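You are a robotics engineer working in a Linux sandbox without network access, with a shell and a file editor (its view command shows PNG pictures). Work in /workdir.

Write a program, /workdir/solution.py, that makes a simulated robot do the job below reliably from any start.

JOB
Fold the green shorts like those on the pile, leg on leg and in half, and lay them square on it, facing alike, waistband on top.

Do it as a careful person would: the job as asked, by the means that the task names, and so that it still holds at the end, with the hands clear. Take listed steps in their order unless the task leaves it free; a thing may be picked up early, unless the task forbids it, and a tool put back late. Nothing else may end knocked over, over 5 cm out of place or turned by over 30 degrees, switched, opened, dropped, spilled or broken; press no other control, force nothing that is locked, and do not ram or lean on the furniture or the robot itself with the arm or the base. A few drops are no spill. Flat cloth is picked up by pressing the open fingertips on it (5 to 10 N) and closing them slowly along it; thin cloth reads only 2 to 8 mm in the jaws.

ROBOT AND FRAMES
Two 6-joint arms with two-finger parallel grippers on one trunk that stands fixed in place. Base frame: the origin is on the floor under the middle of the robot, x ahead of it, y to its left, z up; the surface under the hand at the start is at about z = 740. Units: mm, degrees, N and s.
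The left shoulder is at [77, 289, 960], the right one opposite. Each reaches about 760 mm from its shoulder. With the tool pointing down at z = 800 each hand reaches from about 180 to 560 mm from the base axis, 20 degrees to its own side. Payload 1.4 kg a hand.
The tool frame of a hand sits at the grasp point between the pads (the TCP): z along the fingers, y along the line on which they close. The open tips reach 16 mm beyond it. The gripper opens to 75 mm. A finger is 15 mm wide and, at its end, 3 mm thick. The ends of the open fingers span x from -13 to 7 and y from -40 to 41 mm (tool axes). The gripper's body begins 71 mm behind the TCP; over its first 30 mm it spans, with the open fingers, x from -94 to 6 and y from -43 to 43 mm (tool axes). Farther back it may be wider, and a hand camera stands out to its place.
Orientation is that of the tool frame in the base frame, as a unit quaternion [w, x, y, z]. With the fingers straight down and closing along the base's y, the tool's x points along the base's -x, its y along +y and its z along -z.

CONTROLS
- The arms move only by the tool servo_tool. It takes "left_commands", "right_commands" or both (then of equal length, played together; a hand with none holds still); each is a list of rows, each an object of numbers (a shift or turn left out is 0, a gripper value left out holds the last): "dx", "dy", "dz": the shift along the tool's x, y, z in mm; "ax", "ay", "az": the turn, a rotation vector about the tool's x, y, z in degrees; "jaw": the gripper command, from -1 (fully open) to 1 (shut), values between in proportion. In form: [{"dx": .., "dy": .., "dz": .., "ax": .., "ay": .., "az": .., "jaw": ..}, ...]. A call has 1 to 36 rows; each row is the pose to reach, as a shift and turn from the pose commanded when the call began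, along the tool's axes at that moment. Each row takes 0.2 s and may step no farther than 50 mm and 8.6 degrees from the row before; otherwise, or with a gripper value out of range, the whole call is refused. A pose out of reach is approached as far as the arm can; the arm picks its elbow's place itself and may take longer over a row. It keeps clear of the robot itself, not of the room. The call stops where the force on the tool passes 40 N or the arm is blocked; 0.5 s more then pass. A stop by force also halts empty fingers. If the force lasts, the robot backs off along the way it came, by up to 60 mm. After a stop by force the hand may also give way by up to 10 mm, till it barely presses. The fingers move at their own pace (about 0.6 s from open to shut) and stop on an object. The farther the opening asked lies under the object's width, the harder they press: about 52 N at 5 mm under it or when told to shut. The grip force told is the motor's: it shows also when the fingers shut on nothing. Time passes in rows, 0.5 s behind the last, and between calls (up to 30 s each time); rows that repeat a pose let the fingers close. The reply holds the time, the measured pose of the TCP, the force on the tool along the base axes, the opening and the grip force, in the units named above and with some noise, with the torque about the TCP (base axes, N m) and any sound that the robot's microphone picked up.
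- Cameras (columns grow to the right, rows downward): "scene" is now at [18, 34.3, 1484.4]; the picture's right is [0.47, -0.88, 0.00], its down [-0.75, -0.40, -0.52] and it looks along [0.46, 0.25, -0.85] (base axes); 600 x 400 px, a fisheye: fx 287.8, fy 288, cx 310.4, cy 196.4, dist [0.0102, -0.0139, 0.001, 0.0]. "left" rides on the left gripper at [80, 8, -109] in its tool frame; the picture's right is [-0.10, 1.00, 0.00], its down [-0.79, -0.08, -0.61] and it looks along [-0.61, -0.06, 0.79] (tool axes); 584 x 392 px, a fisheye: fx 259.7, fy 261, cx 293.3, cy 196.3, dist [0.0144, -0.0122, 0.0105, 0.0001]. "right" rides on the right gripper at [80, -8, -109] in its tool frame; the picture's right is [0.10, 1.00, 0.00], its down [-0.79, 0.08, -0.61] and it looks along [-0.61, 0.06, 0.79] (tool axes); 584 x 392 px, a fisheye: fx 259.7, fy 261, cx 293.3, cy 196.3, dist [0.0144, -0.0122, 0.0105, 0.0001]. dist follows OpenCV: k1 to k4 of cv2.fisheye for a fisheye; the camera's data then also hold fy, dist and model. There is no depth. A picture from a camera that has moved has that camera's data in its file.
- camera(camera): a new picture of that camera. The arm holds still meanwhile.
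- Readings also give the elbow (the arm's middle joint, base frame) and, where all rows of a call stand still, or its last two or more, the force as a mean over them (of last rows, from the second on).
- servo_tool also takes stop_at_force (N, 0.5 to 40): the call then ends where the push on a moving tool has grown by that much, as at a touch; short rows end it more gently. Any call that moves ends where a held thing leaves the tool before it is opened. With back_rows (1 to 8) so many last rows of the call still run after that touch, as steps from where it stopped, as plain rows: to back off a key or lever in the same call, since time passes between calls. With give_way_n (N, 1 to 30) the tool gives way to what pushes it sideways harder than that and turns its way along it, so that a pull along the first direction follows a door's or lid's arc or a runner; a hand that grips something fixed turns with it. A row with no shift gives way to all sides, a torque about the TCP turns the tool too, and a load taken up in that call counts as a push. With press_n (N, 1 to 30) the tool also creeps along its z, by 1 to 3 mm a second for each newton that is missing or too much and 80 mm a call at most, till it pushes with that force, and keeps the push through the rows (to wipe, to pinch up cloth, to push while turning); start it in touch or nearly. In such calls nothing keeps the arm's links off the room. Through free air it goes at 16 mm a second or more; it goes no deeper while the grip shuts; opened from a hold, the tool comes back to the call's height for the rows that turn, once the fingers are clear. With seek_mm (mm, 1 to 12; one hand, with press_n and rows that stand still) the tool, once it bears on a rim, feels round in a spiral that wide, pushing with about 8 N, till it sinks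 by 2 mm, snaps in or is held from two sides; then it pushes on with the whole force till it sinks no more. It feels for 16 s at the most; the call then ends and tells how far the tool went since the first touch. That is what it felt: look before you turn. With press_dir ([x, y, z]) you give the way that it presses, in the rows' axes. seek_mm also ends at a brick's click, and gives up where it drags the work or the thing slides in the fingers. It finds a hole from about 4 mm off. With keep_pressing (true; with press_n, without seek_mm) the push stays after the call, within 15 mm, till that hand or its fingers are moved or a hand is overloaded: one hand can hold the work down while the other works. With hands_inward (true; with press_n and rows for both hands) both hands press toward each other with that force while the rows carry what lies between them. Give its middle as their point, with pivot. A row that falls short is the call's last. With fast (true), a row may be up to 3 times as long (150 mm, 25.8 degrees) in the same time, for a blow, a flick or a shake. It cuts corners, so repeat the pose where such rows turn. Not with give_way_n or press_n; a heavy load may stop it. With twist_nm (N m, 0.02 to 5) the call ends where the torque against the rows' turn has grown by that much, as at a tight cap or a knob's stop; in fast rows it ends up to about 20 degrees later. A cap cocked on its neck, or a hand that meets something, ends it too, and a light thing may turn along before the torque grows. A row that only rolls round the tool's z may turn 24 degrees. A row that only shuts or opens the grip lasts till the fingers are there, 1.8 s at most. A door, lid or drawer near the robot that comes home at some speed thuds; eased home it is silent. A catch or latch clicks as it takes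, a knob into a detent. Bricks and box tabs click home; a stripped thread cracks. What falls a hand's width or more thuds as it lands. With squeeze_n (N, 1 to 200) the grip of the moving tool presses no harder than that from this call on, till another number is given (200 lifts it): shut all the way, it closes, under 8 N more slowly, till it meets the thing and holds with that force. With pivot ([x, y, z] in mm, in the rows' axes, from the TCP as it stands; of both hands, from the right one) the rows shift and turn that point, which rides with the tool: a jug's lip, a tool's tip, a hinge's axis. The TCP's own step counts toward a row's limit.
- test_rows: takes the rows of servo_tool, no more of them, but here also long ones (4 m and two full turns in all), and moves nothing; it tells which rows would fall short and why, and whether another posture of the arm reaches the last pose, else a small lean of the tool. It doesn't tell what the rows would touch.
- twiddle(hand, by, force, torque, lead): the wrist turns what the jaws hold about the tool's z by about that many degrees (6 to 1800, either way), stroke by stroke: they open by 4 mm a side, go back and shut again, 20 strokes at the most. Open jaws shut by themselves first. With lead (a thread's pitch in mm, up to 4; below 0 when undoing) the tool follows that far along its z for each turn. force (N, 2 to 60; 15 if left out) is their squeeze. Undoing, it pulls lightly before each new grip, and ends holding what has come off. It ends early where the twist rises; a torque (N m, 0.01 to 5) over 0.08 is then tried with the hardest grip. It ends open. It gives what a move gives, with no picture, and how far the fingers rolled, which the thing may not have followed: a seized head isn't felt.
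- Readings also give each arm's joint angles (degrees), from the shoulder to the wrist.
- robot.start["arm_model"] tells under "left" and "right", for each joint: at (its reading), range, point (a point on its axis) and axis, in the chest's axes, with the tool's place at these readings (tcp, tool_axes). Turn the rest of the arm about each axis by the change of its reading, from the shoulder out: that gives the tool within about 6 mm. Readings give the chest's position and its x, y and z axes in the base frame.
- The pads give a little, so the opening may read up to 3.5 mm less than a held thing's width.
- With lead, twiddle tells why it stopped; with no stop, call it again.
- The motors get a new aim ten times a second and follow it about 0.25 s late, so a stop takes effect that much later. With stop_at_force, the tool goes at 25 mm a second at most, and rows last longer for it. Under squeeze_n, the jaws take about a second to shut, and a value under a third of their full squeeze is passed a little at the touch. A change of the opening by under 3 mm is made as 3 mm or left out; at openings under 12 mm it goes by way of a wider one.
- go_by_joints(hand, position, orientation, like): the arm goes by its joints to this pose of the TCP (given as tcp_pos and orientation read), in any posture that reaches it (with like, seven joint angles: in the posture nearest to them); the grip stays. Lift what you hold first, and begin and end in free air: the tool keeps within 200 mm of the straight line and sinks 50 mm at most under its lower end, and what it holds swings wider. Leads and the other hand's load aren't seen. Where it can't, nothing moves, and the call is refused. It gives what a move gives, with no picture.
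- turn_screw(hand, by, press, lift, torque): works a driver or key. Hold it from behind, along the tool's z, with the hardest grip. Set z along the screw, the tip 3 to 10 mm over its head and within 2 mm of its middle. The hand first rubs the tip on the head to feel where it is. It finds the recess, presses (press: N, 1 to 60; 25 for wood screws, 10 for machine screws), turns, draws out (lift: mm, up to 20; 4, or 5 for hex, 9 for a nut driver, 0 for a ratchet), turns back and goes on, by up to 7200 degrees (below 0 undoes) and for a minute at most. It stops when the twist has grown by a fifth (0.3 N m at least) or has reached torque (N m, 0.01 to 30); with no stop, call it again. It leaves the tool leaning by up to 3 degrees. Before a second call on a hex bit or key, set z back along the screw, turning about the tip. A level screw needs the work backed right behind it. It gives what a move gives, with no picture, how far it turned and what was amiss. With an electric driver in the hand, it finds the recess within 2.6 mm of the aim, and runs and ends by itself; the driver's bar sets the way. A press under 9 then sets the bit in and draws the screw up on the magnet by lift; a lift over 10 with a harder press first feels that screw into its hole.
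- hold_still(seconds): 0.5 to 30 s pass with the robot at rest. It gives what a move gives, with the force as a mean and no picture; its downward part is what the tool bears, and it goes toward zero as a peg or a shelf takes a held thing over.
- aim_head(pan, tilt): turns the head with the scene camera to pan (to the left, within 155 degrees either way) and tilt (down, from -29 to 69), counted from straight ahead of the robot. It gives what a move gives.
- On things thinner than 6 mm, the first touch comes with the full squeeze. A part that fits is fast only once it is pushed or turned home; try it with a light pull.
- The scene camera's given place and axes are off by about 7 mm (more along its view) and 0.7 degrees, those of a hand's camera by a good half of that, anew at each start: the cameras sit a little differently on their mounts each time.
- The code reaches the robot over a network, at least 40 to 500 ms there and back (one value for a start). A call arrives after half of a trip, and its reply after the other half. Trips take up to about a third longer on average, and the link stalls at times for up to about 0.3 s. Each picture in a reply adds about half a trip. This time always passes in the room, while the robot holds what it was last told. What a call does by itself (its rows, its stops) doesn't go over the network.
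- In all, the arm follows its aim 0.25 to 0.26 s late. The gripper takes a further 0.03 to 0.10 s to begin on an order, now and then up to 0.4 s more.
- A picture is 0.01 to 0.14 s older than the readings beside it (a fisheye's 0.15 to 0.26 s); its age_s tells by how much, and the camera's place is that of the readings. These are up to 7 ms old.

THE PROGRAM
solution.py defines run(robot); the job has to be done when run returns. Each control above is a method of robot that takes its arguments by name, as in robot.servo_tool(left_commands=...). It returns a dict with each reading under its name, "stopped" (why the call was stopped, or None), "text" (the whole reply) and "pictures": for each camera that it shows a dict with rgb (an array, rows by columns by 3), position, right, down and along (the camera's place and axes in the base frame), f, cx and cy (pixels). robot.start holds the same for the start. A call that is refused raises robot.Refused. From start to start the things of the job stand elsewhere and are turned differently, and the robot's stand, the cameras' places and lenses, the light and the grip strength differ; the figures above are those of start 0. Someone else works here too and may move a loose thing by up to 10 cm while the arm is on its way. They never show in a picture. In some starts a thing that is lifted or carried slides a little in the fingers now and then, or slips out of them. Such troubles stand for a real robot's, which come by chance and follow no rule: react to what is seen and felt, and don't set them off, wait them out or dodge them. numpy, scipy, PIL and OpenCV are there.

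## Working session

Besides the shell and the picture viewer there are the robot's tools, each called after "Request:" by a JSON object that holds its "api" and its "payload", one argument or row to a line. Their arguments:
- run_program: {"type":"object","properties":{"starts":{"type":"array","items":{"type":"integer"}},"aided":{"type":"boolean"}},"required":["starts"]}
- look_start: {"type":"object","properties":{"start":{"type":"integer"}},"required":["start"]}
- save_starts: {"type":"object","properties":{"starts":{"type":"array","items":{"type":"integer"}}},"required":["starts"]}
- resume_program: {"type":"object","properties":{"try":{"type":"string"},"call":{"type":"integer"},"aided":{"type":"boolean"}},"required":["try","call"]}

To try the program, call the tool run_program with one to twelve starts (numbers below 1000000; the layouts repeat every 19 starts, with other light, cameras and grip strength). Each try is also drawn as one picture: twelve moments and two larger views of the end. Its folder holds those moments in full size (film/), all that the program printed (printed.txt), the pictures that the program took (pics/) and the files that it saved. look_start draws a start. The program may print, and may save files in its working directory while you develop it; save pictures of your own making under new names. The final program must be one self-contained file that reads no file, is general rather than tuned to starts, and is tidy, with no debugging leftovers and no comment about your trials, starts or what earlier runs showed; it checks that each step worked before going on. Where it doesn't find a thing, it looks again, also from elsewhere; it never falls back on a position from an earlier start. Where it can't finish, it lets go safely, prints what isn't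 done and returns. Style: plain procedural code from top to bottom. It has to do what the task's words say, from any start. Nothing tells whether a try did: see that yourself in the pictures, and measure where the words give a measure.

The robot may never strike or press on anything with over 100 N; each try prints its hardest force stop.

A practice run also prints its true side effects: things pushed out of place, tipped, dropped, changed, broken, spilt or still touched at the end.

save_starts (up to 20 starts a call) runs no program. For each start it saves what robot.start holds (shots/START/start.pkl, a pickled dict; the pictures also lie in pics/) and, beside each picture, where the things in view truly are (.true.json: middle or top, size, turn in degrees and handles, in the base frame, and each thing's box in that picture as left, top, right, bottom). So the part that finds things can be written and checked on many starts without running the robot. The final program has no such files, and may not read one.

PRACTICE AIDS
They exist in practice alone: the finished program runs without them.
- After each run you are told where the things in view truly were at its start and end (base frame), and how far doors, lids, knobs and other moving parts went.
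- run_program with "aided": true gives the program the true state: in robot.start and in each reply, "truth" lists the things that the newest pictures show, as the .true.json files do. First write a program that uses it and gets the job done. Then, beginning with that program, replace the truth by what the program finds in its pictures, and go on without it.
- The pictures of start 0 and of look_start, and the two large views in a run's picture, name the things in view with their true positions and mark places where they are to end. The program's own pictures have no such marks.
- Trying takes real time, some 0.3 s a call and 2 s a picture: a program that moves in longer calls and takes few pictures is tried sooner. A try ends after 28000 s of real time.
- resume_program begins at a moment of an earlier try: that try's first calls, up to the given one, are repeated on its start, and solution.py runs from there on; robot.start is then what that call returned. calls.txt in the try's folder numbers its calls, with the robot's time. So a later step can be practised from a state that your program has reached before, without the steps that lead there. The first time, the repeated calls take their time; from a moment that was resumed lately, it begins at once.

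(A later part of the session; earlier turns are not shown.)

```bash
cd /workdir; cat src/c_move.py
```

```text
# ---------------------------------------------------------------- arms

def tool(yaw, lean=0., side=0.):
    """Fingers down and closing across the heading yaw, tipped toward it by lean and to its left by side."""
    angles = np.stack(np.broadcast_arrays(yaw, -np.asarray(lean), side), -1)
    return Rotation.from_euler("ZYX", angles, degrees=True).as_matrix() @ DOWN


def arm(hand, tips, turns):
    """For each pose of the fingertips: joint angles (nan out of reach), points on the joints' axes, and the axes."""
    x, z = turns[..., 0], turns[..., 2]
    wrist = tips - (166.3 + TIP) * z - 44 * x
    azimuth = np.arctan2(*(wrist - FOOT[hand]).T[1::-1])
    out = np.stack([np.cos(azimuth), np.sin(azimuth), 0 * azimuth], 1)
    hinge = np.cross(UP, out)
    pitch = np.arctan2((z * out).sum(1), -z[:, 2])
    link = np.sin(pitch)[:, None] * out - np.cos(pitch)[:, None] * UP
    shoulder, knuckle = FOOT[hand] + 20 * out, wrist - 74 * link
    far, high = ((knuckle - shoulder) * out).sum(1), (knuckle - shoulder)[:, 2]
    span, upper, fore = np.hypot(far, high), 264., 252.24
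    with np.errstate(invalid="ignore"):
        q2 = np.pi / 2 - np.arctan2(high, far) - np.arccos((upper ** 2 + span ** 2 - fore ** 2) / (2 * upper * span))
        q3 = np.radians(193.76) - np.arccos((upper ** 2 + fore ** 2 - span ** 2) / (2 * upper * fore))
    elbow = shoulder + upper * (np.sin(q2)[:, None] * out + np.cos(q2)[:, None] * UP)
    swivel = np.cross(hinge, link)
    angles = [azimuth * (-1 if hand == "left" else 1), q2, q3, np.pi - pitch - q2 - q3,
              np.pi / 2 + np.arcsin(np.clip((z * hinge).sum(1), -1, 1)),
              -np.arctan2((x * np.cross(z, swivel)).sum(1), (x * swivel).sum(1))]
    return (np.degrees(np.stack(angles, 1)), np.stack([FOOT[hand] + 0 * out, shoulder, elbow, knuckle, wrist, wrist], 1),
            np.stack([UP + 0 * out, hinge, hinge, hinge, swivel, z], 1))


def reach(hand, tip, yaw, lean=0., side=0., free=(25, 60, 30)):
    """The pose (fingertips, orientation) in reach and clear of the plate and table that is nearest to the one asked."""
    grid = np.stack(np.meshgrid(*[np.linspace(-f, f, 2 * int(f / 2.5) + 1) for f in free]), -1).reshape(-1, 3)
    turns = tool(*(grid + [yaw, lean, side]).T)
    tip = np.asarray(tip, float)
    angles = arm(hand, tip, turns)[0]
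    fault = np.nan_to_num(np.maximum(JOINT_RANGE[:, 0] - angles, angles - JOINT_RANGE[:, 1]), nan=300).clip(0).sum(1)
    for part, room in (((80, 0, -125), 50), ((-44, 0, -116), 70), ((-44, 0, -186), 60)):
        x, y, z = (tip + turns @ np.array(part, float)).T
        outside = np.stack([x - PLATE["front"] + 4, abs(y) - PLATE["side"] - 14, abs(z - PLATE["top"] + 38) - 33], 1)
        fault += (room - np.linalg.norm(outside.clip(0), axis=1)).clip(0) + (TABLE + 38 - z).clip(0)
    return tip, turns[np.argmin(10 * fault + ((grid / np.maximum(free, 1)) ** 2).sum(1))]


def reachable(hand, pose):
    """The pose, tipped where the arm could not take it."""
    angles = arm(hand, pose[0], pose[1][None])[0][0]
    if (abs(angles - JOINT_RANGE.mean(1)) < np.ptp(JOINT_RANGE, axis=1) / 2 + 5).all():
        return pose
    return reach(hand, pose[0], *Rotation.from_matrix(pose[1] @ DOWN).as_euler("ZYX", degrees=True) * [1, -1, 1])


def raised(pose, height):
    return pose[0] + height * UP, pose[1]


def pushing(hand, pose, force):
    """The command with which the soft arm pushes down with this force when it rests at the pose."""
    tip, turn = pose
    _, (points,), (axes,) = arm(hand, tip, turn[None])
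    give = np.nan_to_num((axes * np.cross(tip - points, -force * UP)).sum(1)) / JOINT_STIFFNESS
    return tip + give @ np.nan_to_num(np.cross(axes, tip - points)), Rotation.from_rotvec(give @ axes).as_matrix() @ turn


def read(hand):
    """The measured pose of a hand's fingertips."""
    w, x, y, z = state["reading"][hand + "_orientation"]
    turn = Rotation.from_quat([x, y, z, w]).as_matrix()
    return np.array(state["reading"][hand + "_tcp_pos"]) + TIP * turn[:, 2], turn


def holds(hand):
    return 1.5 < state["reading"][hand + "_width"] < 25


def send(rows, **options):
    """Plays each hand's rows. Returns whether they all ran; if not, the hands go on from where they stand."""
    reply = state["reading"] = state["robot"].servo_tool(**{hand + "_commands": rows[hand] for hand in rows}, **options)
    if reply["stopped"] or "out of reach" in reply["text"]:
        state["aim"].update({hand: read(hand) for hand in rows})
        state["adrift"] |= set() if reply["stopped"] else set(rows)
        return False
    return True


def move(ways, step=30., jaw=None, skips=8, **options):
    """Takes the hands together through their lists of poses, past a few out of reach. Returns whether they got to the end."""
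    ways = {hand: [state["aim"][hand], *[reachable(hand, pose) for pose in way]] for hand, way in ways.items()}
    poses = {hand: [] for hand in ways}
    for legs in zip(*[zip(way, way[1:]) for way in ways.values()]):
        turns = [Rotation.from_matrix(a[1].T @ b[1]).as_rotvec() for a, b in legs]
        count = int(max(1, *[np.ceil(np.linalg.norm(b[0] - a[0]) / step) for a, b in legs],
                        *[np.ceil(np.degrees(np.linalg.norm(turn)) / 8) for turn in turns]))
        for hand, (a, b), turn in zip(ways, legs, turns):
            poses[hand] += [(a[0] + f * (b[0] - a[0]), a[1] @ Rotation.from_rotvec(f * turn).as_matrix())
                            for f in np.arange(1, count + 1) / count]
    while any(poses.values()):
        commands = {}
        for hand in ways:
            tip0, turn0 = state["aim"][hand]
            rows = commands[hand] = []
            for tip, turn in poses[hand][:36]:
                shift = turn0.T @ (tip - TIP * turn[:, 2] - tip0 + TIP * turn0[:, 2])
                twist = Rotation.from_matrix(turn0.T @ turn).as_rotvec(degrees=True)
                rows.append(dict(zip(("dx", "dy", "dz", "ax", "ay", "az"), map(float, [*shift, *twist]))))
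                if jaw is not None:
                    rows[-1]["jaw"] = float(1 - 2 * jaw / 75)
        if not send(commands, **options):
            row = re.search(r"row (\d+)[^\n]*(short by|left the tool)", state["reading"]["text"])
            rest = {hand: poses[hand][int(row[1]):] if row else [] for hand in ways}
            return skips > 0 and any(rest.values()) and move(rest, step, jaw, skips - 1, **options)
        for hand in ways:
            state["aim"][hand], poses[hand] = poses[hand][:36][-1], poses[hand][36:]
    return True


def set_jaws(hands, opening):
    move({hand: [state["aim"][hand]] for hand in hands}, jaw=opening, squeeze_n=45)


def swing(poses, jaw=None):
    """Takes empty hands to these poses, each on an arc round its arm's foot."""
    ways = {}
    for hand, pose in poses.items():
        ends = []
        for tip, turn in (state["aim"][hand], pose):
            azimuth = heading_of(tip - FOOT[hand])
            ends.append((np.array([azimuth, np.linalg.norm((tip - FOOT[hand])[:2]), tip[2]]), tool(azimuth).T @ turn))
        (start, first), (end, last) = ends
        twist = Rotation.from_matrix(first.T @ last).as_rotvec()
        count = int(abs(end[0] - start[0]) / 12) + 1
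        ways[hand] = [(place((FOOT[hand], azimuth), radius, 0, z), tool(azimuth) @ first @ Rotation.from_rotvec(f * twist).as_matrix())
                      for f in np.linspace(0, 1, count + 1)[1:] for azimuth, radius, z in [start + f * (end - start)]]
    count = max(map(len, ways.values()))
    if not move({hand: way + way[-1:] * (count - len(way)) for hand, way in ways.items()}, step=48, jaw=jaw):
        raise Failed("an arm was held up on its way")


def park(*hands):
    """Swings the hands, opened, out of the head camera's view. An arm that has fallen short is set there anew."""
    low = [hand for hand in hands if state["aim"][hand][0][2] < TABLE + 45]
    move({hand: [raised(state["aim"][hand], 70)] for hand in low})
    poses = {hand: (np.array([90., s * 590, 1000.]), tool(s * 75.)) for hand, s in zip(HANDS, (1, -1)) if hand in hands}
    swing(poses, jaw=75)
    for hand in state["adrift"] & set(hands):
        tip, turn = poses[hand]
        state["reading"] = state["robot"].go_by_joints(
            hand=hand, position=(tip - TIP * turn[:, 2]).tolist(), orientation=np.roll(Rotation.from_matrix(turn).as_quat(), 1).tolist(),
            like=list(state["reading"][hand + "_joint angles"]))
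        state["adrift"].remove(hand)


def look(camera):
    return remounted(state["robot"].camera(camera=camera)["pictures"][camera], state["mount"][camera])


def calibrate(hand):
    """Finds how the camera of an open hand sits, unless that is known."""
    if not state["mount"][hand].any():
        error = hand_error(look(hand), read(hand))
        state["mount"][hand] = np.zeros(6) if error is None else error


def press(poses, opening, force=9):
    """Presses open fingertips on the cloth and rolls each hand till both tips bear. Returns the levelled poses."""
    poses = dict(poses)
    move({hand: [(tip + 30 * UP + 12 * unit(heading_of(tip - FOOT[hand]) + 90), turn), (tip + 25 * UP, turn)]
          for hand, (tip, turn) in poses.items()}, step=45, jaw=opening)
    stride, last = dict.fromkeys(poses, 3.), dict.fromkeys(poses, 0.)
    for _ in range(5):
        move({hand: [pushing(hand, pose, force)] for hand, pose in poses.items()}, step=15)
        level = True
        for hand, (tip, turn) in poses.items():
            moment = read(hand)[1][:, 0] @ state["reading"][hand + "_moment"]
            share = np.clip(moment / (max(state["reading"][hand + "_force"][2], 4) * opening / 2000), -1, 1)
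            if abs(share) > 0.5 and stride[hand] > 1:
                stride[hand] /= 2 if share * last[hand] < 0 else 1
                poses[hand] = tip, turn @ Rotation.from_euler("x", share * stride[hand], degrees=True).as_matrix()
                level, last[hand] = False, share
        if level:
            break
    return poses


def lift_off(poses):
    move({hand: [pose, raised(pose, 35)] for hand, pose in poses.items()}, step=45)


def shut(poses):
    """Shuts pressed fingertips slowly and takes the pressure off the table."""
    rows = [{"jaw": float(1 - 2 * width / 75)} for width in np.arange(state["reading"][[*poses][0] + "_width"] - 5, 16, -5)]
    if rows and not send(dict.fromkeys(poses, rows), squeeze_n=45):
        move({hand: [pushing(hand, pose, 9)] for hand, pose in poses.items()}, step=15)
    set_jaws(poses, 0)
    move({hand: [pose] for hand, pose in poses.items()}, jaw=0, squeeze_n=200)


def reopen(poses, opening):
    """Undoes a pinch: presses down again and opens the fingertips along the cloth."""
    move({hand: [pushing(hand, pose, 9)] for hand, pose in poses.items()}, step=15)
    set_jaws(poses, opening)


def pinch(poses, opening, miss_of, within):
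    """Pinches up the cloth at the poses; miss_of(hand) tells by how much pressed fingertips miss their spot."""
    for attempt in range(6):
        poses = press(poses, opening)
        misses = {hand: miss_of(hand) for hand in poses}
        if attempt >= 3 or max(map(np.linalg.norm, misses.values())) < within:
            shut(poses)
            if all(map(holds, poses)):
                return True
            reopen(poses, opening)
        lift_off(poses)
        poses = {hand: (tip + misses[hand], turn) for hand, (tip, turn) in poses.items()}
    return False


def let_go(sweeps):
    """Opens the hands, which lie on a fold, and draws each out of it along its sweep and up."""
    set_jaws(sweeps, 36)
    aims = {hand: state["aim"][hand] for hand in sweeps}
    move({hand: [(tip + sweeps[hand], turn), (tip + sweeps[hand] + 90 * UP, turn)] for hand, (tip, turn) in aims.items()})


def draw(hand, spot, shift, yaw, opening):
    """Presses the fingertips lightly on the cloth and draws it along the table."""
    start, end = (reach(hand, point, yaw, free=(40, 45, 0)) for point in (spot, spot + shift))
    swing({hand: raised(start, 60)}, jaw=opening)
    move({hand: [raised(start, 20), pushing(hand, start, 5), pushing(hand, end, 5)]}, step=18)
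    lift_off({hand: (read(hand)[0], end[1])})


def pat(hand, spots, yaw):
    """Presses the folds flat at these spots with the fingertips a little apart; leaves out those beyond reach."""
    poses = [reach(hand, spot, yaw, free=(40, 50, 0)) for spot in spots if np.linalg.norm((spot - FOOT[hand])[:2]) < LEFT_REACH]
    if poses:
        swing({hand: raised(poses[0], 70)}, jaw=16)
        move({hand: [way for pose in poses
                     for way in (raised(pose, 45), raised(pose, 15), pose, *[pushing(hand, pose, 13)] * 2, raised(pose, 45))]})
```

```bash
cd /workdir; ls runs | tail -12; cat dev/build.py; cat dev/variants.py; cat dev/y4.py 2>/dev/null | head -80; ls dev
```

```text
083_start13
083_start2
083_start40
083_start51
084_start1
084_start10
084_start6
084_start9
085_start10
085_start3
085_start6
085_start9
# build.py [final | RUN CALL EXP] : builds solution.py
import sys,glob,pickle,re
src=''.join(open(f).read() for f in sorted(glob.glob('src/*.py')))
if sys.argv[1:2]!=['final']:
    stages=[n for n in ('get_ready','crimp_seam','take_hems','fold_leg_on_leg','lay_leg_on_leg','flatten_crease','flatten_bundle','fold_in_half','lay_on_pile','check_result','nudge') if f'def {n}(' in src]
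    traced=[n for n in ('head_error','hand_error','open_shorts','slit_near','hem_edges','centre_seam','seam_offset','leg_on_leg_in','pile_in','tip_error','bundle_in','tow_plan','fold_line','pile_shift','misfit_on') if f'def {n}(' in src]
    src+=f'\nSTAGES={stages}\nTRACED={traced}\nRESUME=None\n'
    if len(sys.argv)==2:
        src+=open(f'dev/{sys.argv[1]}.py').read()
    if len(sys.argv)>3:
        m=pickle.load(open(f'runs/{sys.argv[1]}/marks.pkl','rb'))[int(sys.argv[2])]
        print('resume before',m[0])
        src+=f'RESUME=({sys.argv[2]},{m[1]!r})\n'+open(f'dev/{sys.argv[3]}.py').read()
    src=src.replace('#VARIANTS#',open('dev/variants.py').read())
    src+=open('dev/tail.py').read()
open('solution.py','w').write(src)
compile(src,'solution.py','exec')
VARIANTS = {}
import os
_START = int(re.search(r"start(\d+)", os.getcwd()).group(1))
#VARIANTS#
globals().update(VARIANTS.get(_START, {}))
_get_ready = get_ready
def get_ready():
    print("V", VARIANTS.get(_START, {}))
    _get_ready()
_check_result = check_result
def check_result(pile):
    try:
        _check_result(pile)
    finally:
        h = pile["frame"][1]
        swing({"right": reach("right", place(pile["frame"], 40, 215, 850), h - 90, 35)})
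        look("right")
        park("right")
a.png
b.png
b1.py
b2.py
b3.py
b4.py
b5.py
b6.py
b7.py
b8.py
b9.py
build.py
c.png
c1.py
c2.py
cal.pkl
cal.py
col.py
dry.py
e1.py
e10.py
e11.py
e12.py
e13.py
e14.py
e15.py
e16.py
e17.py
e18.py
e19.py
e2.py
e20.py
e21.py
e22.py
e23.py
e24.py
e3.py
e4.py
e5.py
e6.py
e7.py
e8.py
e9.py
f1.py
f2.py
f3.py
f4.py
f5.py
fa.py
fin.py
g.py
h1.py
hp.py
hv.py
hw.py
hz.py
k1.py
kin.py
last.py
ld.py
lib0.py
lib1.py
m_right.png
m_scene.png
mk.py
mk12.sh
montage.py
ov.py
p1.py
p2.py
p3.py
p4.py
pair.py
plot.py
pre.py
raw.py
sc.py
show.py
sk.py
slack.py
stg.py
t.py
t2.py
t3.py
tail.py
tf.py
top.py
tow.pkl
tr.py
tw.py
tw2.py
v1.py
v2.py
variants.py
x1.py
x10.py
x12.in
x12.py
x13.py
x14.py
x15.py
x2.py
x3.py
x4.py
x5.py
x6.py
x7.py
x8.py
x9.py
y1.py
y2.py
y3.py
y4.py
```

```bash
cd /workdir; cat dev/tail.py; cat dev/b5.py; cat dev/b1.py; cat dev/fin.py; cat dev/b2.py; cat dev/ld.py
```

```text
# ---- development logging
import pickle as _pk, time as _tm
np.set_printoptions(suppress=True, precision=1, linewidth=200)
_LOG = []
_print = print
def print(*a):
    with open("log.txt", "a") as f: _print(*a, file=f)
    if str(a[0]).startswith(("Not done", "Done", "!")): _print(*a)
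_MARKS = {}
_CALLS = [0]

class _Spy:
    def __init__(self, robot):
        self._r = robot; self.start = robot.start; self.Refused = robot.Refused; self.truth = {}
    def __getattr__(self, name):
        def call(**k):
            t = _tm.time()
            if _CALLS[0] not in _MARKS:
                _MARKS[_CALLS[0]] = (state.get("stage"), _pk.dumps(([], {k: v for k, v in state.items() if k not in ("robot", "reading")})))
                _pk.dump(_MARKS, open("marks.pkl", "wb"))
            try:
                r = getattr(self._r, name)(**k)
            except self._r.Refused as e:
                print("   REFUSED", name, e); raise
            _CALLS[0] += 1
            if name == "camera":
                cam = k["camera"]
                _LOG.append(dict(n=_CALLS[0], stage=state.get("stage"), cam=cam, pic=r["pictures"][cam], truth=r.get("truth"), mount=state["mount"][cam].copy(),
                                 reading={a: b for a, b in state["reading"].items() if a not in ("pictures", "text", "truth", "arm_model")}))
                msg = ""
                for x in r.get("truth") or []:
                    d = {a: np.array(b).round().astype(int).tolist() for a, b in x.items() if a in ("own_corners", "neck", "top_z", "centre", "yaw")}
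                    if self.truth.get(x["name"]) != d: msg += f"\n        TRUTH {x['name']} {d}"
                    self.truth[x["name"]] = d
                print(f"{_CALLS[0]:4d} look#{len(_LOG)-1} {cam}{msg}")
                with open("log.pkl", "ab") as f: _pk.dump(_LOG[-1], f)
            elif name != "aim_head":
                hs = [h for h in HANDS if h + "_commands" in k or k.get("hand") == h]
                old, state["reading"] = state["reading"], r
                out = []
                for h in hs:
                    p, R = read(h)
                    e = Rotation.from_matrix(R @ DOWN).as_euler("ZYX", degrees=True) * [1, -1, 1]
                    out.append(f"{h[0].upper()} {p.round().astype(int)} {e.round().astype(int)} F={np.round(r[h+'_force']).astype(int)} M={R[:,0] @ r[h+'_moment']:.2f} w={r[h+'_width']} g={r[h+'_grip_force']:.0f}")
                state["reading"] = old
                odd = [l for l in r["text"].split("\n") if l and not l.startswith(("left_", "right_", "clock", "chest", "head", "left joints allow", "right joints allow"))]
                print(f"{_CALLS[0]:4d} {name[:5]} t={r['clock']} [{_tm.time()-t:.0f}s]", " | ".join(out), r["stopped"] or "", ("TEXT " + " ".join(odd)[:300]) if odd else "")
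            return r
        return call

def _short(v):
    if isinstance(v, dict): return {k: _short(x) for k, x in v.items() if k not in ("outline", "rgb")}
    if isinstance(v, (tuple, list)): return [_short(x) for x in v]
    if isinstance(v, np.ndarray) and v.size > 9: return "."
    if isinstance(v, (np.ndarray, float, np.floating)): return np.round(v, 1).tolist()
    return v

def _trace(name, stage=False):
    f = globals()[name]
    def g(*a, **k):
        if stage:
            state["stage"] = name
            _MARKS[_CALLS[0]] = (name, _pk.dumps(([x for x in a if not callable(x)], {k: v for k, v in state.items() if k not in ("robot", "reading")})))
            _pk.dump(_MARKS, open("marks.pkl", "wb"))
            print("=====", name, "after call", _CALLS[0])
        r = f(*a, **k)
        if name == "tow_plan": print("      plan from", _short(a), "dist", round(r[1]), "end", _short(r[0][-1]))
        elif not stage: print("     ", name, _short(r))
        return r
    globals()[name] = g

for _n in STAGES: _trace(_n, True)
for _n in TRACED: _trace(_n)
_run = run

def run(robot):
    spy = _Spy(robot)
    if RESUME is None:
        return _run(spy)
    _CALLS[0] = RESUME[0]
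    args, saved = _pk.loads(RESUME[1])
    state.update({"adrift": set(), **saved}, robot=spy, reading=robot.start)
    if "left_tcp_pos" not in robot.start:
        state["reading"] = spy.hold_still(seconds=0.5)
    try:
        resumed(*args)
    except (Failed, robot.Refused) as trouble:
        print("Not done:", trouble)


def snap(*cams):
    for c in cams: look(c)
# the grip's reading in the true and the seen bundle frame during the tow
exec(open('dev/ld.py').read())
for f in sorted(sum([glob.glob(f'runs/{p}*/log.pkl') for p in sys.argv[1].split(',')],[])):
    d=f[5:-8]; A=load(d); L=[r for r in A if r['cam']=='scene' and r['stage'] in ('lay_on_pile',)]
    if not L: continue
    T={t['name']:t for q in A for t in q['truth'] or []}
    b=max([t for k,t in T.items() if k.startswith('folded')],key=lambda t:t['centre'][2]); fr=(np.array(b['centre'],float),b['yaw']+90)
    pile=dict(frame=(place(fr,2,5),fr[1]),length=270,width=300)
    print(d,fr)
    for r in L[:-1]:
        t=[t for t in r['truth'] or [] if t['name']=='green shorts'][0]; Q=np.array([*t['own_corners'],t['neck'],*t['corners']],float)
        tw=heading_of(Q[4]-Q[2])-90
        B=bundle_in(pic_of(r),pile,tw+3)
        if not B: continue
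        state['reading']=r['reading']; tip=read('right')[0]
        mid=np.array(t['centre'],float); C=Q[5:]; fr_=C[np.argmin(np.linalg.norm(C-tip,axis=1))]
        g=lambda F,p: '(%4.0f,%4.0f)'%own(F,p)
        F=(Q[4],tw); m=B['outline']
        print('   neck',g(fr,Q[4]),'mid',g(fr,mid),f'h {tw-fr[1]:5.1f} tip',g(fr,tip),f'z {tip[2]:.0f} | tip-neck',g(F,tip),f'{np.linalg.norm((tip-Q[4])[:2]):.0f} tip-mid',g((mid,tw),tip),'corner-tip',g((tip,tw),fr_),'| seen tip',g(B['frame'],tip),f"{np.hypot(*own(B['frame'],tip)):.0f}",'seen corner',g(F,B['frame'][0]))
# b1.py RUN ncols idx.. : top views with the bundle's measured outline/frame and the truth
exec(open('dev/ld.py').read())
L=load(sys.argv[1]); n=int(sys.argv[2]); ims=[]
T={t['name']:t for q in L for t in q['truth'] or []}
pile=pile_in(pic_of([r for r in L if r['stage']=='flatten_crease' and r['cam']=='scene'][-1]))
b=max([t for k,t in T.items() if k.startswith('folded')],key=lambda t:t['centre'][2]); fr=(np.array(b['centre'],float),b['yaw']+90)
for i in map(int,sys.argv[3:]):
    r=L[i]; pic=pic_of(r); t=[t for t in r['truth'] if t['name']=='green shorts'][0]
    c=np.array(t['centre'])
    im,px=canvas(pic,775,c[0]-260,c[0]+260,c[1]-260,c[1]+260,520/(1900//n))
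    im=np.clip(im*(215/np.percentile(im,90)),0,255).astype(np.uint8)
    rect(im,px,fr,-139,139,-158.5,158.5,(255,0,255))
    Q=np.array([*t['own_corners'],t['neck'],*t['corners']],float)
    for q,col in zip(Q,[(255,0,0),(0,0,255),(0,0,255),(255,0,0),(0,255,255),(255,255,255),(255,255,255)]): cv2.circle(im,px(q),4,col,1,cv2.LINE_AA)
    g=heading_of(Q[4]-Q[2])-90
    B=bundle_in(pic,pile,g)
    if B:
        for p in B['outline']: cv2.circle(im,px(p),1,(0,255,0),-1)
        rect(im,px,B['frame'],-B['length'],0,-305,0,(255,255,0))
    cv2.putText(im,f"#{i} true h {g:.1f} seen {B['frame'][1]:.1f}",(4,14),0,0.5,(0,0,255),1); ims.append(im)
sheet(ims,n)
# fin.py RUNPREFIX ncols : last head picture round the pile, with the pile's true outline
exec(open('dev/ld.py').read())
ims=[]; n=int(sys.argv[2])
for pre in sys.argv[1].split(','):
  for d in sorted(glob.glob(f'runs/{pre}*')):
    L=[r for r in load(d[5:]) if r['cam']=='scene']
    r=L[-1]; T={t['name']:t for q in L for t in q['truth'] or []}
    tops=[t for k,t in T.items() if k.startswith('folded')]
    if tops:
        b=max(tops,key=lambda t:t['centre'][2]); fr=(np.array(b['centre'],float),b['yaw']+90)
    else:
        fr=pile_in(pic_of(L[1]))['frame']
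    c=fr[0]
    im,px=canvas(pic_of(r),782,c[0]-220,c[0]+220,c[1]-230,c[1]+230,460/(1900//n))
    im=np.clip(im*(215/np.percentile(im,90)),0,255).astype(np.uint8)
    rect(im,px,fr,-139,139,-158.5,158.5,(255,0,255))
    if 'green shorts' in T:
        t=T['green shorts']
        for q,col in zip([*t['own_corners'],t['neck'],*t['corners'][:2]],[(255,0,0),(0,0,255),(0,0,255),(255,0,0),(0,255,255),(255,255,255),(255,255,255)]): cv2.circle(im,px(q),3,col,1,cv2.LINE_AA)
        Q=np.array(own(fr,np.array([*t['own_corners'],t['neck'],*t['corners']],float))).T
        f=lambda q:' '.join(f'({a:.0f},{c:.0f})' for a,c in q)
        a,c=own(fr,on_plane(pic_of(r),rim(green_mask(pic_of(r)),-tints(pic_of(r))[0],0.2),780))
        print(d[5:],'mid',f([own(fr,np.array(t['centre'],float))]),'hems',f(Q[:2]),'waist',f(Q[2:5]),'fold',f(Q[5:7]),f'L {np.ptp(Q[:,0]):.0f} W {np.ptp(Q[:,1]):.0f} seen a {a.min():.0f}..{a.max():.0f} c {c.min():.0f}..{c.max():.0f} top',t['top_z'])
    cv2.putText(im,d[5:],(4,14),0,0.5,(0,0,255),1); ims.append(im)
sheet(ims,n)
# b2.py RUNPREFIX : true shape in its own frame at each stage
exec(open('dev/ld.py').read())
for pre in sys.argv[1].split(','):
  for d in sorted(glob.glob(f'runs/{pre}*')):
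    L=load(d[5:]); print(d[5:]); prev=None
    S=[(i,r) for i,r in enumerate(L) if r['cam']=='scene' and r['stage'] in ('flatten_crease','lay_on_pile','flatten_bundle','check_result')]
    for k,(i,r) in enumerate(S):
        t=[t for t in r['truth'] or [] if t['name']=='green shorts']
        if not t: continue
        t=t[0]; Q=np.array([*t['own_corners'],t['neck'],*t['corners']],float)
        if r['stage']=='lay_on_pile' and 0<k<len(S)-2 and S[k-1][1]['stage']=='lay_on_pile' and len(sys.argv)<3: continue
        top=2 if Q[2,2]>Q[3,2] else 3
        fr=(Q[4]*[1,1,0],heading_of(Q[4]-Q[2])-90)
        P=np.array(own(fr,Q)).T
        f=lambda ks:' '.join(f'({P[k,0]:4.0f},{P[k,1]:4.0f},{Q[k,2]-740:2.0f})' for k in ks)
        print(f"  #{i:2d} {r['stage'][:9]} h {fr[1]:5.1f} hems",f([0,1]),'waist',f([2,3]),'neck z',Q[4,2]-740,'box',f([5,6,7,8]),'top',t['top_z'])
import glob,pickle,sys
exec(''.join(open(f).read() for f in sorted(glob.glob('src/*.py'))))
exec(open('dev/plot.py').read())
np.set_printoptions(suppress=True, precision=1, linewidth=200)
def load(run):
    out=[]
    with open(f'runs/{run}/log.pkl','rb') as f:
        while True:
            try: out.append(pickle.load(f))
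            except EOFError: return out
def pic_of(r): return remounted(r['pic'],r['mount'])
```

```bash
cd /workdir; for s in 10 3 9 6; do echo == $s; awk '/===== lay_on_pile/,0' runs/085_start$s/log.txt | grep -E "bundle_in|plan from|=====|pile_in" | cut -c1-220 | head -60; done; python3 dev/b5.py 085 | cut -c1-200
```

```text
== 10
===== lay_on_pile after call 113
      bundle_in {'frame': [[488.8, 146.4, 0.0], 18.1]}
      plan from [[332.2, -143.5, 0.0], 18.1, [372.4, -799.3, 0.0], 27.3] dist 724 end [[372.5, -799.3, 0.0], 27.4]
      bundle_in {'frame': [[454.6, 0.2, 0.0], 47.4]}
      plan from [[462.2, -297.7, 0.0], 47.4, [385.2, -770.5, 0.0], 27.3] dist 494 end [[385.4, -770.5, 0.0], 27.5]
      bundle_in {'frame': [[524.1, -135.0, 0.0], 39.1]}
      plan from [[489.1, -433.0, 0.0], 39.1, [385.6, -772.7, 0.0], 27.3] dist 358 end [[385.5, -772.7, 0.0], 27.2]
      bundle_in {'frame': [[563.1, -237.5, 0.0], 23.9]}
      plan from [[446.2, -518.5, 0.0], 23.9, [380.5, -775.6, 0.0], 27.3] dist 272 end [[380.2, -775.6, 0.0], 26.8]
      bundle_in {'frame': [[568.8, -307.9, 0.0], 14.3]}
      plan from [[407.4, -570.6, 0.0], 14.3, [382.3, -780.4, 0.0], 27.3] dist 213 end [[382.0, -780.5, 0.0], 26.7]
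      bundle_in {'frame': [[548.1, -364.3, 0.0], 14.2]}
      plan from [[392.4, -627.3, 0.0], 15.3, [382.3, -780.4, 0.0], 27.3] dist 154 end [[382.3, -780.5, 0.0], 26.5]
      bundle_in {'frame': [[528.1, -407.6, 0.0], 19.0]}
      plan from [[388.0, -681.4, 0.0], 19.2, [382.3, -780.4, 0.0], 27.3] dist 101 end [[383.1, -780.5, 0.0], 26.4]
      bundle_in {'frame': [[517.2, -427.2, 0.0], 21.2]}
      plan from [[375.9, -708.8, 0.0], 20.6, [382.3, -780.4, 0.0], 27.3] dist 72 end [[381.4, -780.2, 0.0], 27.3]
      bundle_in {'frame': [[503.4, -446.8, 0.0], 26.0]}
      plan from [[382.3, -745.5, 0.0], 25.9, [382.3, -780.4, 0.0], 27.3] dist 35 end [[380.5, -780.0, 0.0], 27.5]
      bundle_in {'frame': [[520.3, -477.7, 0.0], 22.5]}
      plan from [[383.5, -775.5, 0.0], 24.5, [362.4, -773.5, 0.0], 27.3] dist 1 end [[382.4, -776.2, 0.0], 24.2]
===== flatten_bundle after call 135
      bundle_in {'frame': [[520.1, -477.6, 0.0], 22.6]}
===== check_result after call 143
      bundle_in {'frame': [[509.2, -467.8, 0.0], 25.4]}
== 3
===== lay_on_pile after call 107
      bundle_in {'frame': [[497.4, 137.6, 0.0], 14.9]}
      plan from [[330.5, -144.0, 0.0], 14.9, [350.6, -731.1, 0.0], 15.8] dist 788 end [[350.8, -731.5, 0.0], 16.0]
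      bundle_in {'frame': [[414.8, 29.8, 0.0], 64.5]}
      plan from [[513.9, -258.0, 0.0], 64.5, [362.1, -711.2, 0.0], 15.8] dist 574 end [[362.3, -711.7, 0.0], 16.0]
      bundle_in {'frame': [[541.2, -78.1, 0.0], 55.1]}
      plan from [[593.6, -382.5, 0.0], 55.1, [360.9, -715.8, 0.0], 15.8] dist 414 end [[361.0, -716.0, 0.0], 15.9]
      bundle_in {'frame': [[619.2, -164.5, 0.0], 22.7]}
      plan from [[498.2, -459.8, 0.0], 22.7, [357.6, -725.6, 0.0], 15.8] dist 304 end [[357.5, -725.5, 0.0], 15.6]
      bundle_in {'frame': [[621.8, -268.9, 0.0], 10.5]}
      plan from [[442.1, -529.4, 0.0], 10.5, [358.2, -723.0, 0.0], 15.8] dist 214 end [[358.0, -723.0, 0.0], 15.2]
      bundle_in {'frame': [[600.9, -327.4, 0.0], 6.6]}
      plan from [[407.7, -578.4, 0.0], 7.2, [358.2, -723.0, 0.0], 15.8] dist 155 end [[358.4, -723.3, 0.0], 15.1]
      bundle_in {'frame': [[585.8, -374.8, 0.0], 4.6]}
      plan from [[383.0, -625.5, 0.0], 6.2, [358.2, -723.0, 0.0], 15.8] dist 104 end [[359.7, -724.2, 0.0], 14.8]
      bundle_in {'frame': [[568.7, -407.1, 0.0], 3.8]}
      plan from [[365.7, -656.4, 0.0], 4.8, [358.2, -723.0, 0.0], 15.8] dist 73 end [[362.4, -726.0, 0.0], 14.5]
      bundle_in {'frame': [[542.3, -418.8, 0.0], 12.3]}
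      plan from [[356.3, -691.9, 0.0], 10.3, [358.2, -723.0, 0.0], 15.8] dist 32 end [[360.0, -724.0, 0.0], 15.4]
      bundle_in {'frame': [[553.1, -445.5, 0.0], 9.5]}
      plan from [[358.5, -721.7, 0.0], 11.9, [345.2, -718.0, 0.0], 15.8] dist 7 end [[362.3, -727.4, 0.0], 13.6]
      bundle_in {'frame': [[555.0, -446.4, 0.0], 8.9]}
      plan from [[358.1, -722.8, 0.0], 10.8, [348.4, -721.8, 0.0], 15.8] dist 11 end [[363.8, -731.7, 0.0], 13.4]
      bundle_in {'frame': [[555.7, -449.8, 0.0], 9.0]}
      plan from [[360.4, -726.9, 0.0], 10.8, [350.1, -722.4, 0.0], 15.8] dist 9 end [[365.0, -734.2, 0.0], 12.9]
      bundle_in {'frame': [[555.9, -459.2, 0.0], 9.8]}
      plan from [[369.1, -741.2, 0.0], 11.1, [357.6, -725.7, 0.0], 15.8] dist 2 end [[370.0, -742.7, 0.0], 11.5]
===== flatten_bundle after call 135
      bundle_in {'frame': [[555.1, -458.7, 0.0], 9.9]}
===== check_result after call 143
      bundle_in {'frame': [[553.4, -452.9, 0.0], 10.9]}
== 9
===== lay_on_pile after call 119
      bundle_in {'frame': [[474.8, 142.5, 0.0], 22.0]}
      plan from [[329.1, -144.6, 0.0], 22.0, [346.2, -847.1, 0.0], 28.8] dist 740 end [[346.3, -847.0, 0.0], 28.9]
      bundle_in {'frame': [[422.8, -30.7, 0.0], 47.2]}
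      plan from [[419.0, -332.7, 0.0], 47.2, [358.3, -830.2, 0.0], 28.8] dist 517 end [[358.5, -830.2, 0.0], 29.0]
      bundle_in {'frame': [[460.4, -161.0, 0.0], 46.7]}
      plan from [[452.1, -472.9, 0.0], 46.7, [353.2, -838.9, 0.0], 28.8] dist 380 end [[353.3, -838.9, 0.0], 28.9]
      bundle_in {'frame': [[490.8, -249.2, 0.0], 36.1]}
      plan from [[422.0, -562.2, 0.0], 36.1, [348.9, -846.5, 0.0], 28.8] dist 295 end [[348.9, -846.4, 0.0], 28.7]
      bundle_in {'frame': [[494.0, -340.5, 0.0], 29.5]}
      plan from [[385.9, -650.1, 0.0], 29.5, [345.4, -853.0, 0.0], 28.8] dist 207 end [[345.4, -853.0, 0.0], 28.7]
      bundle_in {'frame': [[482.0, -397.5, 0.0], 27.7]}
      plan from [[368.5, -709.8, 0.0], 27.8, [345.4, -853.0, 0.0], 28.8] dist 145 end [[345.3, -853.0, 0.0], 28.8]
      bundle_in {'frame': [[475.7, -431.3, 0.0], 28.3]}
      plan from [[363.6, -743.5, 0.0], 28.3, [345.4, -853.0, 0.0], 28.8] dist 111 end [[345.3, -853.0, 0.0], 28.8]
      bundle_in {'frame': [[474.2, -461.7, 0.0], 28.0]}
      plan from [[359.8, -778.0, 0.0], 28.3, [345.4, -853.0, 0.0], 28.8] dist 77 end [[346.0, -853.0, 0.0], 28.5]
      bundle_in {'frame': [[469.1, -481.7, 0.0], 29.4]}
      plan from [[353.9, -802.0, 0.0], 28.6, [345.4, -853.0, 0.0], 28.8] dist 52 end [[345.4, -853.0, 0.0], 28.8]
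      bundle_in {'frame': [[476.9, -526.3, 0.0], 27.7]}
      plan from [[344.0, -858.4, 0.0], 28.1, [331.4, -859.5, 0.0], 28.8] dist 3 end [[340.7, -859.6, 0.0], 27.2]
===== flatten_bundle after call 141
      bundle_in {'frame': [[477.7, -525.8, 0.0], 27.7]}
===== check_result after call 148
      bundle_in {'frame': [[472.3, -521.3, 0.0], 28.2]}
== 6
===== lay_on_pile after call 116
      bundle_in {'frame': [[468.6, 158.1, 0.0], 21.6]}
      plan from [[331.5, -143.2, 0.0], 21.6, [272.4, -658.2, 0.0], -11.7] dist 948 end [[272.1, -659.6, 0.0], -11.1]
      bundle_in {'frame': [[381.6, 19.5, 0.0], 83.0]}
      plan from [[573.4, -225.7, 0.0], 83.0, [292.2, -652.6, 0.0], -11.7] dist 665 end [[291.4, -655.0, 0.0], -10.7]
      bundle_in {'frame': [[557.8, -67.0, 0.0], 56.8]}
      plan from [[621.2, -379.2, 0.0], 56.8, [285.1, -655.0, 0.0], -11.7] dist 487 end [[284.6, -657.0, 0.0], -10.9]
      bundle_in {'frame': [[645.6, -198.6, 0.0], 35.3]}
      plan from [[593.1, -509.7, 0.0], 35.3, [289.1, -655.6, 0.0], -11.7] dist 343 end [[289.1, -656.9, 0.0], -11.1]
      bundle_in {'frame': [[690.2, -272.0, 0.0], 13.3]}
      plan from [[512.6, -551.5, 0.0], 13.3, [273.2, -659.9, 0.0], -11.7] dist 273 end [[273.3, -660.2, 0.0], -11.8]
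      bundle_in {'frame': [[701.0, -344.8, 0.0], -5.6]}
      plan from [[448.6, -552.0, 0.0], -5.6, [279.3, -660.7, 0.0], -11.7] dist 205 end [[279.4, -660.8, 0.0], -12.0]
      bundle_in {'frame': [[665.1, -405.2, 0.0], -16.2]}
      plan from [[385.4, -571.6, 0.0], -15.0, [279.3, -660.7, 0.0], -11.7] dist 140 end [[279.5, -661.1, 0.0], -12.2]
      bundle_in {'frame': [[631.3, -430.9, 0.0], -22.5]}
      plan from [[356.2, -588.9, 0.0], -20.1, [279.3, -660.7, 0.0], -11.7] dist 115 end [[280.3, -663.2, 0.0], -13.0]
      bundle_in {'frame': [[600.1, -439.9, 0.0], -18.3]}
      plan from [[320.2, -594.6, 0.0], -20.4, [279.3, -660.7, 0.0], -11.7] dist 78 end [[278.9, -660.3, 0.0], -11.8]
      bundle_in {'frame': [[600.6, -464.5, 0.0], -18.5]}
      plan from [[302.2, -629.8, 0.0], -16.8, [279.3, -660.7, 0.0], -11.7] dist 40 end [[281.5, -663.9, 0.0], -12.3]
      bundle_in {'frame': [[582.1, -472.0, 0.0], -13.7]}
      plan from [[284.2, -661.6, 0.0], -13.2, [274.1, -666.5, 0.0], -11.7] dist 11 end [[277.4, -670.6, 0.0], -12.3]
      bundle_in {'frame': [[570.9, -470.6, 0.0], -10.7]}
      plan from [[278.5, -670.1, 0.0], -11.4, [273.5, -667.1, 0.0], -11.7] dist 3 end [[275.9, -670.5, 0.0], -11.7]
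===== flatten_bundle after call 142
      bundle_in {'frame': [[571.6, -471.9, 0.0], -11.2]}
===== check_result after call 150
      bundle_in {'frame': [[562.7, -466.4, 0.0], -11.1]}
085_start10 (array([ 423., -669.,  764.]), 25.0)
   neck ( 407, 701) mid ( 240, 595) h  -9.2 tip ( 140, 515) z 773 | tip-neck (-234,-226) 326 tip-mid ( -86, -96) corner-tip (  -4, -57) | seen tip (-239,-227) 329 seen corner (  -5,  10)
   neck ( 316, 588) mid ( 229, 415) h  22.2 tip ( 192, 320) z 833 | tip-neck (-215,-201) 295 tip-mid ( -70, -74) corner-tip (   0, -62) | seen tip (-214,-207) 298 seen corner (  -2,   7)
   neck ( 321, 434) mid ( 209, 276) h  13.9 tip ( 160, 186) z 833 | tip-neck (-216,-202) 296 tip-mid ( -70, -76) corner-tip (   0, -63) | seen tip (-215,-209) 300 seen corner (  -2,   8)
   neck ( 313, 323) mid ( 163, 201) h  -1.6 tip (  85, 127) z 832 | tip-neck (-223,-203) 301 tip-mid ( -77, -76) corner-tip (  -0, -56) | seen tip (-221,-209) 304 seen corner (  -4,   9)
   neck ( 287, 259) mid ( 123, 162) h -11.3 tip (  27,  96) z 829 | tip-neck (-223,-211) 307 tip-mid ( -81, -84) corner-tip (  -1, -50) | seen tip (-221,-215) 308 seen corner (  -4,   6)
   neck ( 248, 217) mid (  86, 120) h -12.0 tip ( -10,  51) z 834 | tip-neck (-218,-216) 307 tip-mid ( -79, -88) corner-tip (   0, -51) | seen tip (-216,-217) 306 seen corner (  -7,   5)
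   neck ( 212, 189) mid (  60,  84) h  -7.5 tip ( -37,   4) z 820 | tip-neck (-222,-217) 310 tip-mid ( -86, -92) corner-tip (  -7, -40) | seen tip (-222,-213) 308 seen corner (  -7,   3)
   neck ( 199, 161) mid (  44,  63) h  -8.2 tip ( -60, -16) z 809 | tip-neck (-230,-212) 313 tip-mid ( -91, -93) corner-tip (  -6, -39) | seen tip (-234,-211) 315 seen corner ( -14,  17)
   neck ( 179, 145) mid (  30,  36) h  -4.3 tip ( -69, -52) z 796 | tip-neck (-233,-215) 317 tip-mid ( -92, -95) corner-tip (  -6, -35) | seen tip (-240,-215) 322 seen corner ( -14,  22)
085_start3 (array([ 420., -612.,  764.]), 13.0)
   neck ( 249, 705) mid (  94, 575) h  -0.7 tip (  18, 476) z 773 | tip-neck (-228,-232) 325 tip-mid ( -74, -99) corner-tip ( -15, -57) | seen tip (-233,-229) 327 seen corner (  -5,   8)
   neck ( 147, 621) mid ( 148, 423) h  51.2 tip ( 171, 324) z 834 | tip-neck (-216,-205) 298 tip-mid ( -62, -80) corner-tip (  -2, -63) | seen tip (-217,-213) 304 seen corner (  -1,  10)
   neck ( 244, 485) mid ( 215, 289) h  42.3 tip ( 221, 185) z 831 | tip-neck (-220,-206) 302 tip-mid ( -66, -81) corner-tip (   7, -58) | seen tip (-220,-217) 309 seen corner (   0,  10)
   neck ( 299, 381) mid ( 169, 233) h   9.5 tip ( 110, 131) z 821 | tip-neck (-228,-216) 314 tip-mid ( -74, -91) corner-tip (   5, -55) | seen tip (-225,-226) 319 seen corner (  -3,  10)
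   neck ( 281, 276) mid ( 123, 165) h  -4.3 tip (  40,  76) z 836 | tip-neck (-225,-218) 313 tip-mid ( -76, -95) corner-tip (   2, -41) | seen tip (-224,-224) 316 seen corner (  -8,  12)
   neck ( 248, 223) mid (  87, 123) h  -7.5 tip (  -4,  36) z 840 | tip-neck (-226,-219) 315 tip-mid ( -79, -98) corner-tip ( -14, -21) | seen tip (-221,-227) 317 seen corner ( -10,  13)
   neck ( 221, 187) mid (  60,  88) h  -6.7 tip ( -39,  -5) z 817 | tip-neck (-236,-221) 323 tip-mid ( -88,-103) corner-tip ( -11, -22) | seen tip (-222,-234) 323 seen corner (  -6,   6)
   neck ( 202, 158) mid (  41,  61) h  -7.1 tip ( -63, -31) z 811 | tip-neck (-239,-220) 325 tip-mid ( -92,-104) corner-tip (   5, -37) | seen tip (-220,-235) 321 seen corner ( -12,   7)
   neck ( 183, 133) mid (  25,  33) h  -5.2 tip ( -80, -63) z 801 | tip-neck (-244,-220) 328 tip-mid ( -96,-106) corner-tip (   7, -38) | seen tip (-240,-227) 330 seen corner ( -22,  25)
   neck ( 175, 121) mid (  16,  11) h  -4.1 tip ( -85, -93) z 797 | tip-neck (-243,-232) 336 tip-mid ( -93,-111) corner-tip (  10, -34) | seen tip (-238,-240) 338 seen corner (  -7,  11)
   neck ( 174, 120) mid (  16,  11) h  -4.1 tip ( -85, -94) z 791 | tip-neck (-244,-232) 336 tip-mid ( -93,-112) corner-tip (  10, -35) | seen tip (-238,-242) 339 seen corner (  -6,  11)
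   neck ( 173, 118) mid (  15,   7) h  -3.8 tip ( -84, -99) z 794 | tip-neck (-242,-233) 336 tip-mid ( -92,-112) corner-tip (   9, -34) | seen tip (-237,-243) 340 seen corner (  -4,   9)
085_start6 (array([ 395., -586.,  764.]), -14.0)
   neck ( -98, 735) mid (-151, 544) h  33.0 tip (-169, 414) z 775 | tip-neck (-234,-230) 329 tip-mid ( -85, -99) corner-tip ( -13, -58) | seen tip (-238,-230) 331 seen corner (  -7,  10)
   neck (-147, 587) mid (  -6, 452) h  95.3 tip (  86, 393) z 831 | tip-neck (-215,-214) 303 tip-mid ( -67, -86) corner-tip (  21, -74) | seen tip (-221,-220) 311 seen corner (  -2,  13)
   neck (  46, 541) mid ( 114, 357) h  68.8 tip ( 169, 255) z 829 | tip-neck (-222,-218) 311 tip-mid ( -75, -89) corner-tip (  21, -57) | seen tip (-226,-224) 318 seen corner (  -3,  14)
   neck ( 163, 430) mid ( 159, 235) h  47.7 tip ( 174, 122) z 837 | tip-neck (-221,-216) 308 tip-mid ( -74, -87) corner-tip (  20, -58) | seen tip (-222,-224) 315 seen corner (  -4,  14)
   neck ( 224, 362) mid ( 145, 189) h  24.3 tip ( 106,  62) z 819 | tip-neck (-231,-225) 323 tip-mid ( -88, -99) corner-tip (   6, -46) | seen tip (-237,-231) 331 seen corner (  -6,  18)
   neck ( 247, 294) mid ( 120, 156) h   5.6 tip (  44,  46) z 836 | tip-neck (-227,-227) 321 tip-mid ( -86,-102) corner-tip (   8, -45) | seen tip (-231,-231) 327 seen corner (  -7,  15)
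   neck ( 229, 228) mid (  82, 112) h  -5.0 tip ( -13,  12) z 834 | tip-neck (-222,-237) 324 tip-mid ( -86,-108) corner-tip (  -0, -37) | seen tip (-222,-238) 325 seen corner ( -11,  11)
   neck ( 209, 204) mid (  61,  87) h  -6.0 tip ( -37, -12) z 828 | tip-neck (-222,-240) 327 tip-mid ( -87,-109) corner-tip (  -1, -37) | seen tip (-194,-251) 317 seen corner ( -18,   2)
   neck ( 198, 173) mid (  40,  71) h  -9.9 tip ( -71, -26) z 807 | tip-neck (-230,-243) 335 tip-mid ( -92,-115) corner-tip (  -2, -35) | seen tip (-217,-235) 320 seen corner ( -37,  12)
   neck ( 175, 158) mid (  23,  43) h  -4.6 tip ( -79, -65) z 808 | tip-neck (-236,-243) 338 tip-mid ( -94,-116) corner-tip (   2, -35) | seen tip (-230,-252) 341 seen corner (  -5,   9)
   neck ( 151, 139) mid (   8,  14) h  -0.3 tip ( -89,-100) z 798 | tip-neck (-239,-240) 339 tip-mid ( -97,-115) corner-tip (   1, -35) | seen tip (-245,-254) 353 seen corner (   2,  18)
085_start9 (array([ 405., -728.,  764.]), 26.0)
   neck ( 449, 743) mid ( 290, 627) h  -6.4 tip ( 188, 558) z 779 | tip-neck (-239,-214) 321 tip-mid ( -94, -81) corner-tip ( -12, -63) | seen tip (-243,-211) 322 seen corner (  -6,   8)
   neck ( 328, 610) mid ( 237, 442) h  19.4 tip ( 186, 349) z 842 | tip-neck (-221,-199) 297 tip-mid ( -79, -71) corner-tip (   3, -65) | seen tip (-224,-203) 302 seen corner (  -2,  10)
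   neck ( 303, 475) mid ( 211, 308) h  19.4 tip ( 154, 209) z 837 | tip-neck (-229,-202) 305 tip-mid ( -87, -74) corner-tip (  -3, -52) | seen tip (-232,-208) 312 seen corner (  -1,  11)
   neck ( 291, 381) mid ( 169, 234) h   8.9 tip (  88, 142) z 835 | tip-neck (-237,-206) 314 tip-mid ( -94, -79) corner-tip (   1, -49) | seen tip (-240,-212) 320 seen corner (  -2,  12)
   neck ( 253, 298) mid ( 117, 167) h   2.2 tip (  17,  78) z 838 | tip-neck (-245,-210) 323 tip-mid (-103, -84) corner-tip (   5, -47) | seen tip (-246,-216) 328 seen corner (  -3,  11)
   neck ( 221, 252) mid (  81, 125) h   0.2 tip ( -25,  32) z 837 | tip-neck (-246,-219) 329 tip-mid (-106, -93) corner-tip (  10, -43) | seen tip (-246,-223) 332 seen corner (  -7,  12)
   neck ( 200, 226) mid (  63,  98) h   1.7 tip ( -44,   4) z 830 | tip-neck (-251,-215) 330 tip-mid (-110, -91) corner-tip (  13, -42) | seen tip (-246,-222) 332 seen corner (  -6,  10)
   neck ( 184, 205) mid (  50,  75) h   2.8 tip ( -63, -25) z 818 | tip-neck (-258,-218) 338 tip-mid (-117, -94) corner-tip (  13, -39) | seen tip (-251,-224) 336 seen corner (  -6,   4)
   neck ( 174, 188) mid (  41,  58) h   3.3 tip ( -78, -44) z 801 | tip-neck (-265,-217) 343 tip-mid (-125, -95) corner-tip (  14, -38) | seen tip (-258,-222) 340 seen corner (  -8,   5)
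```

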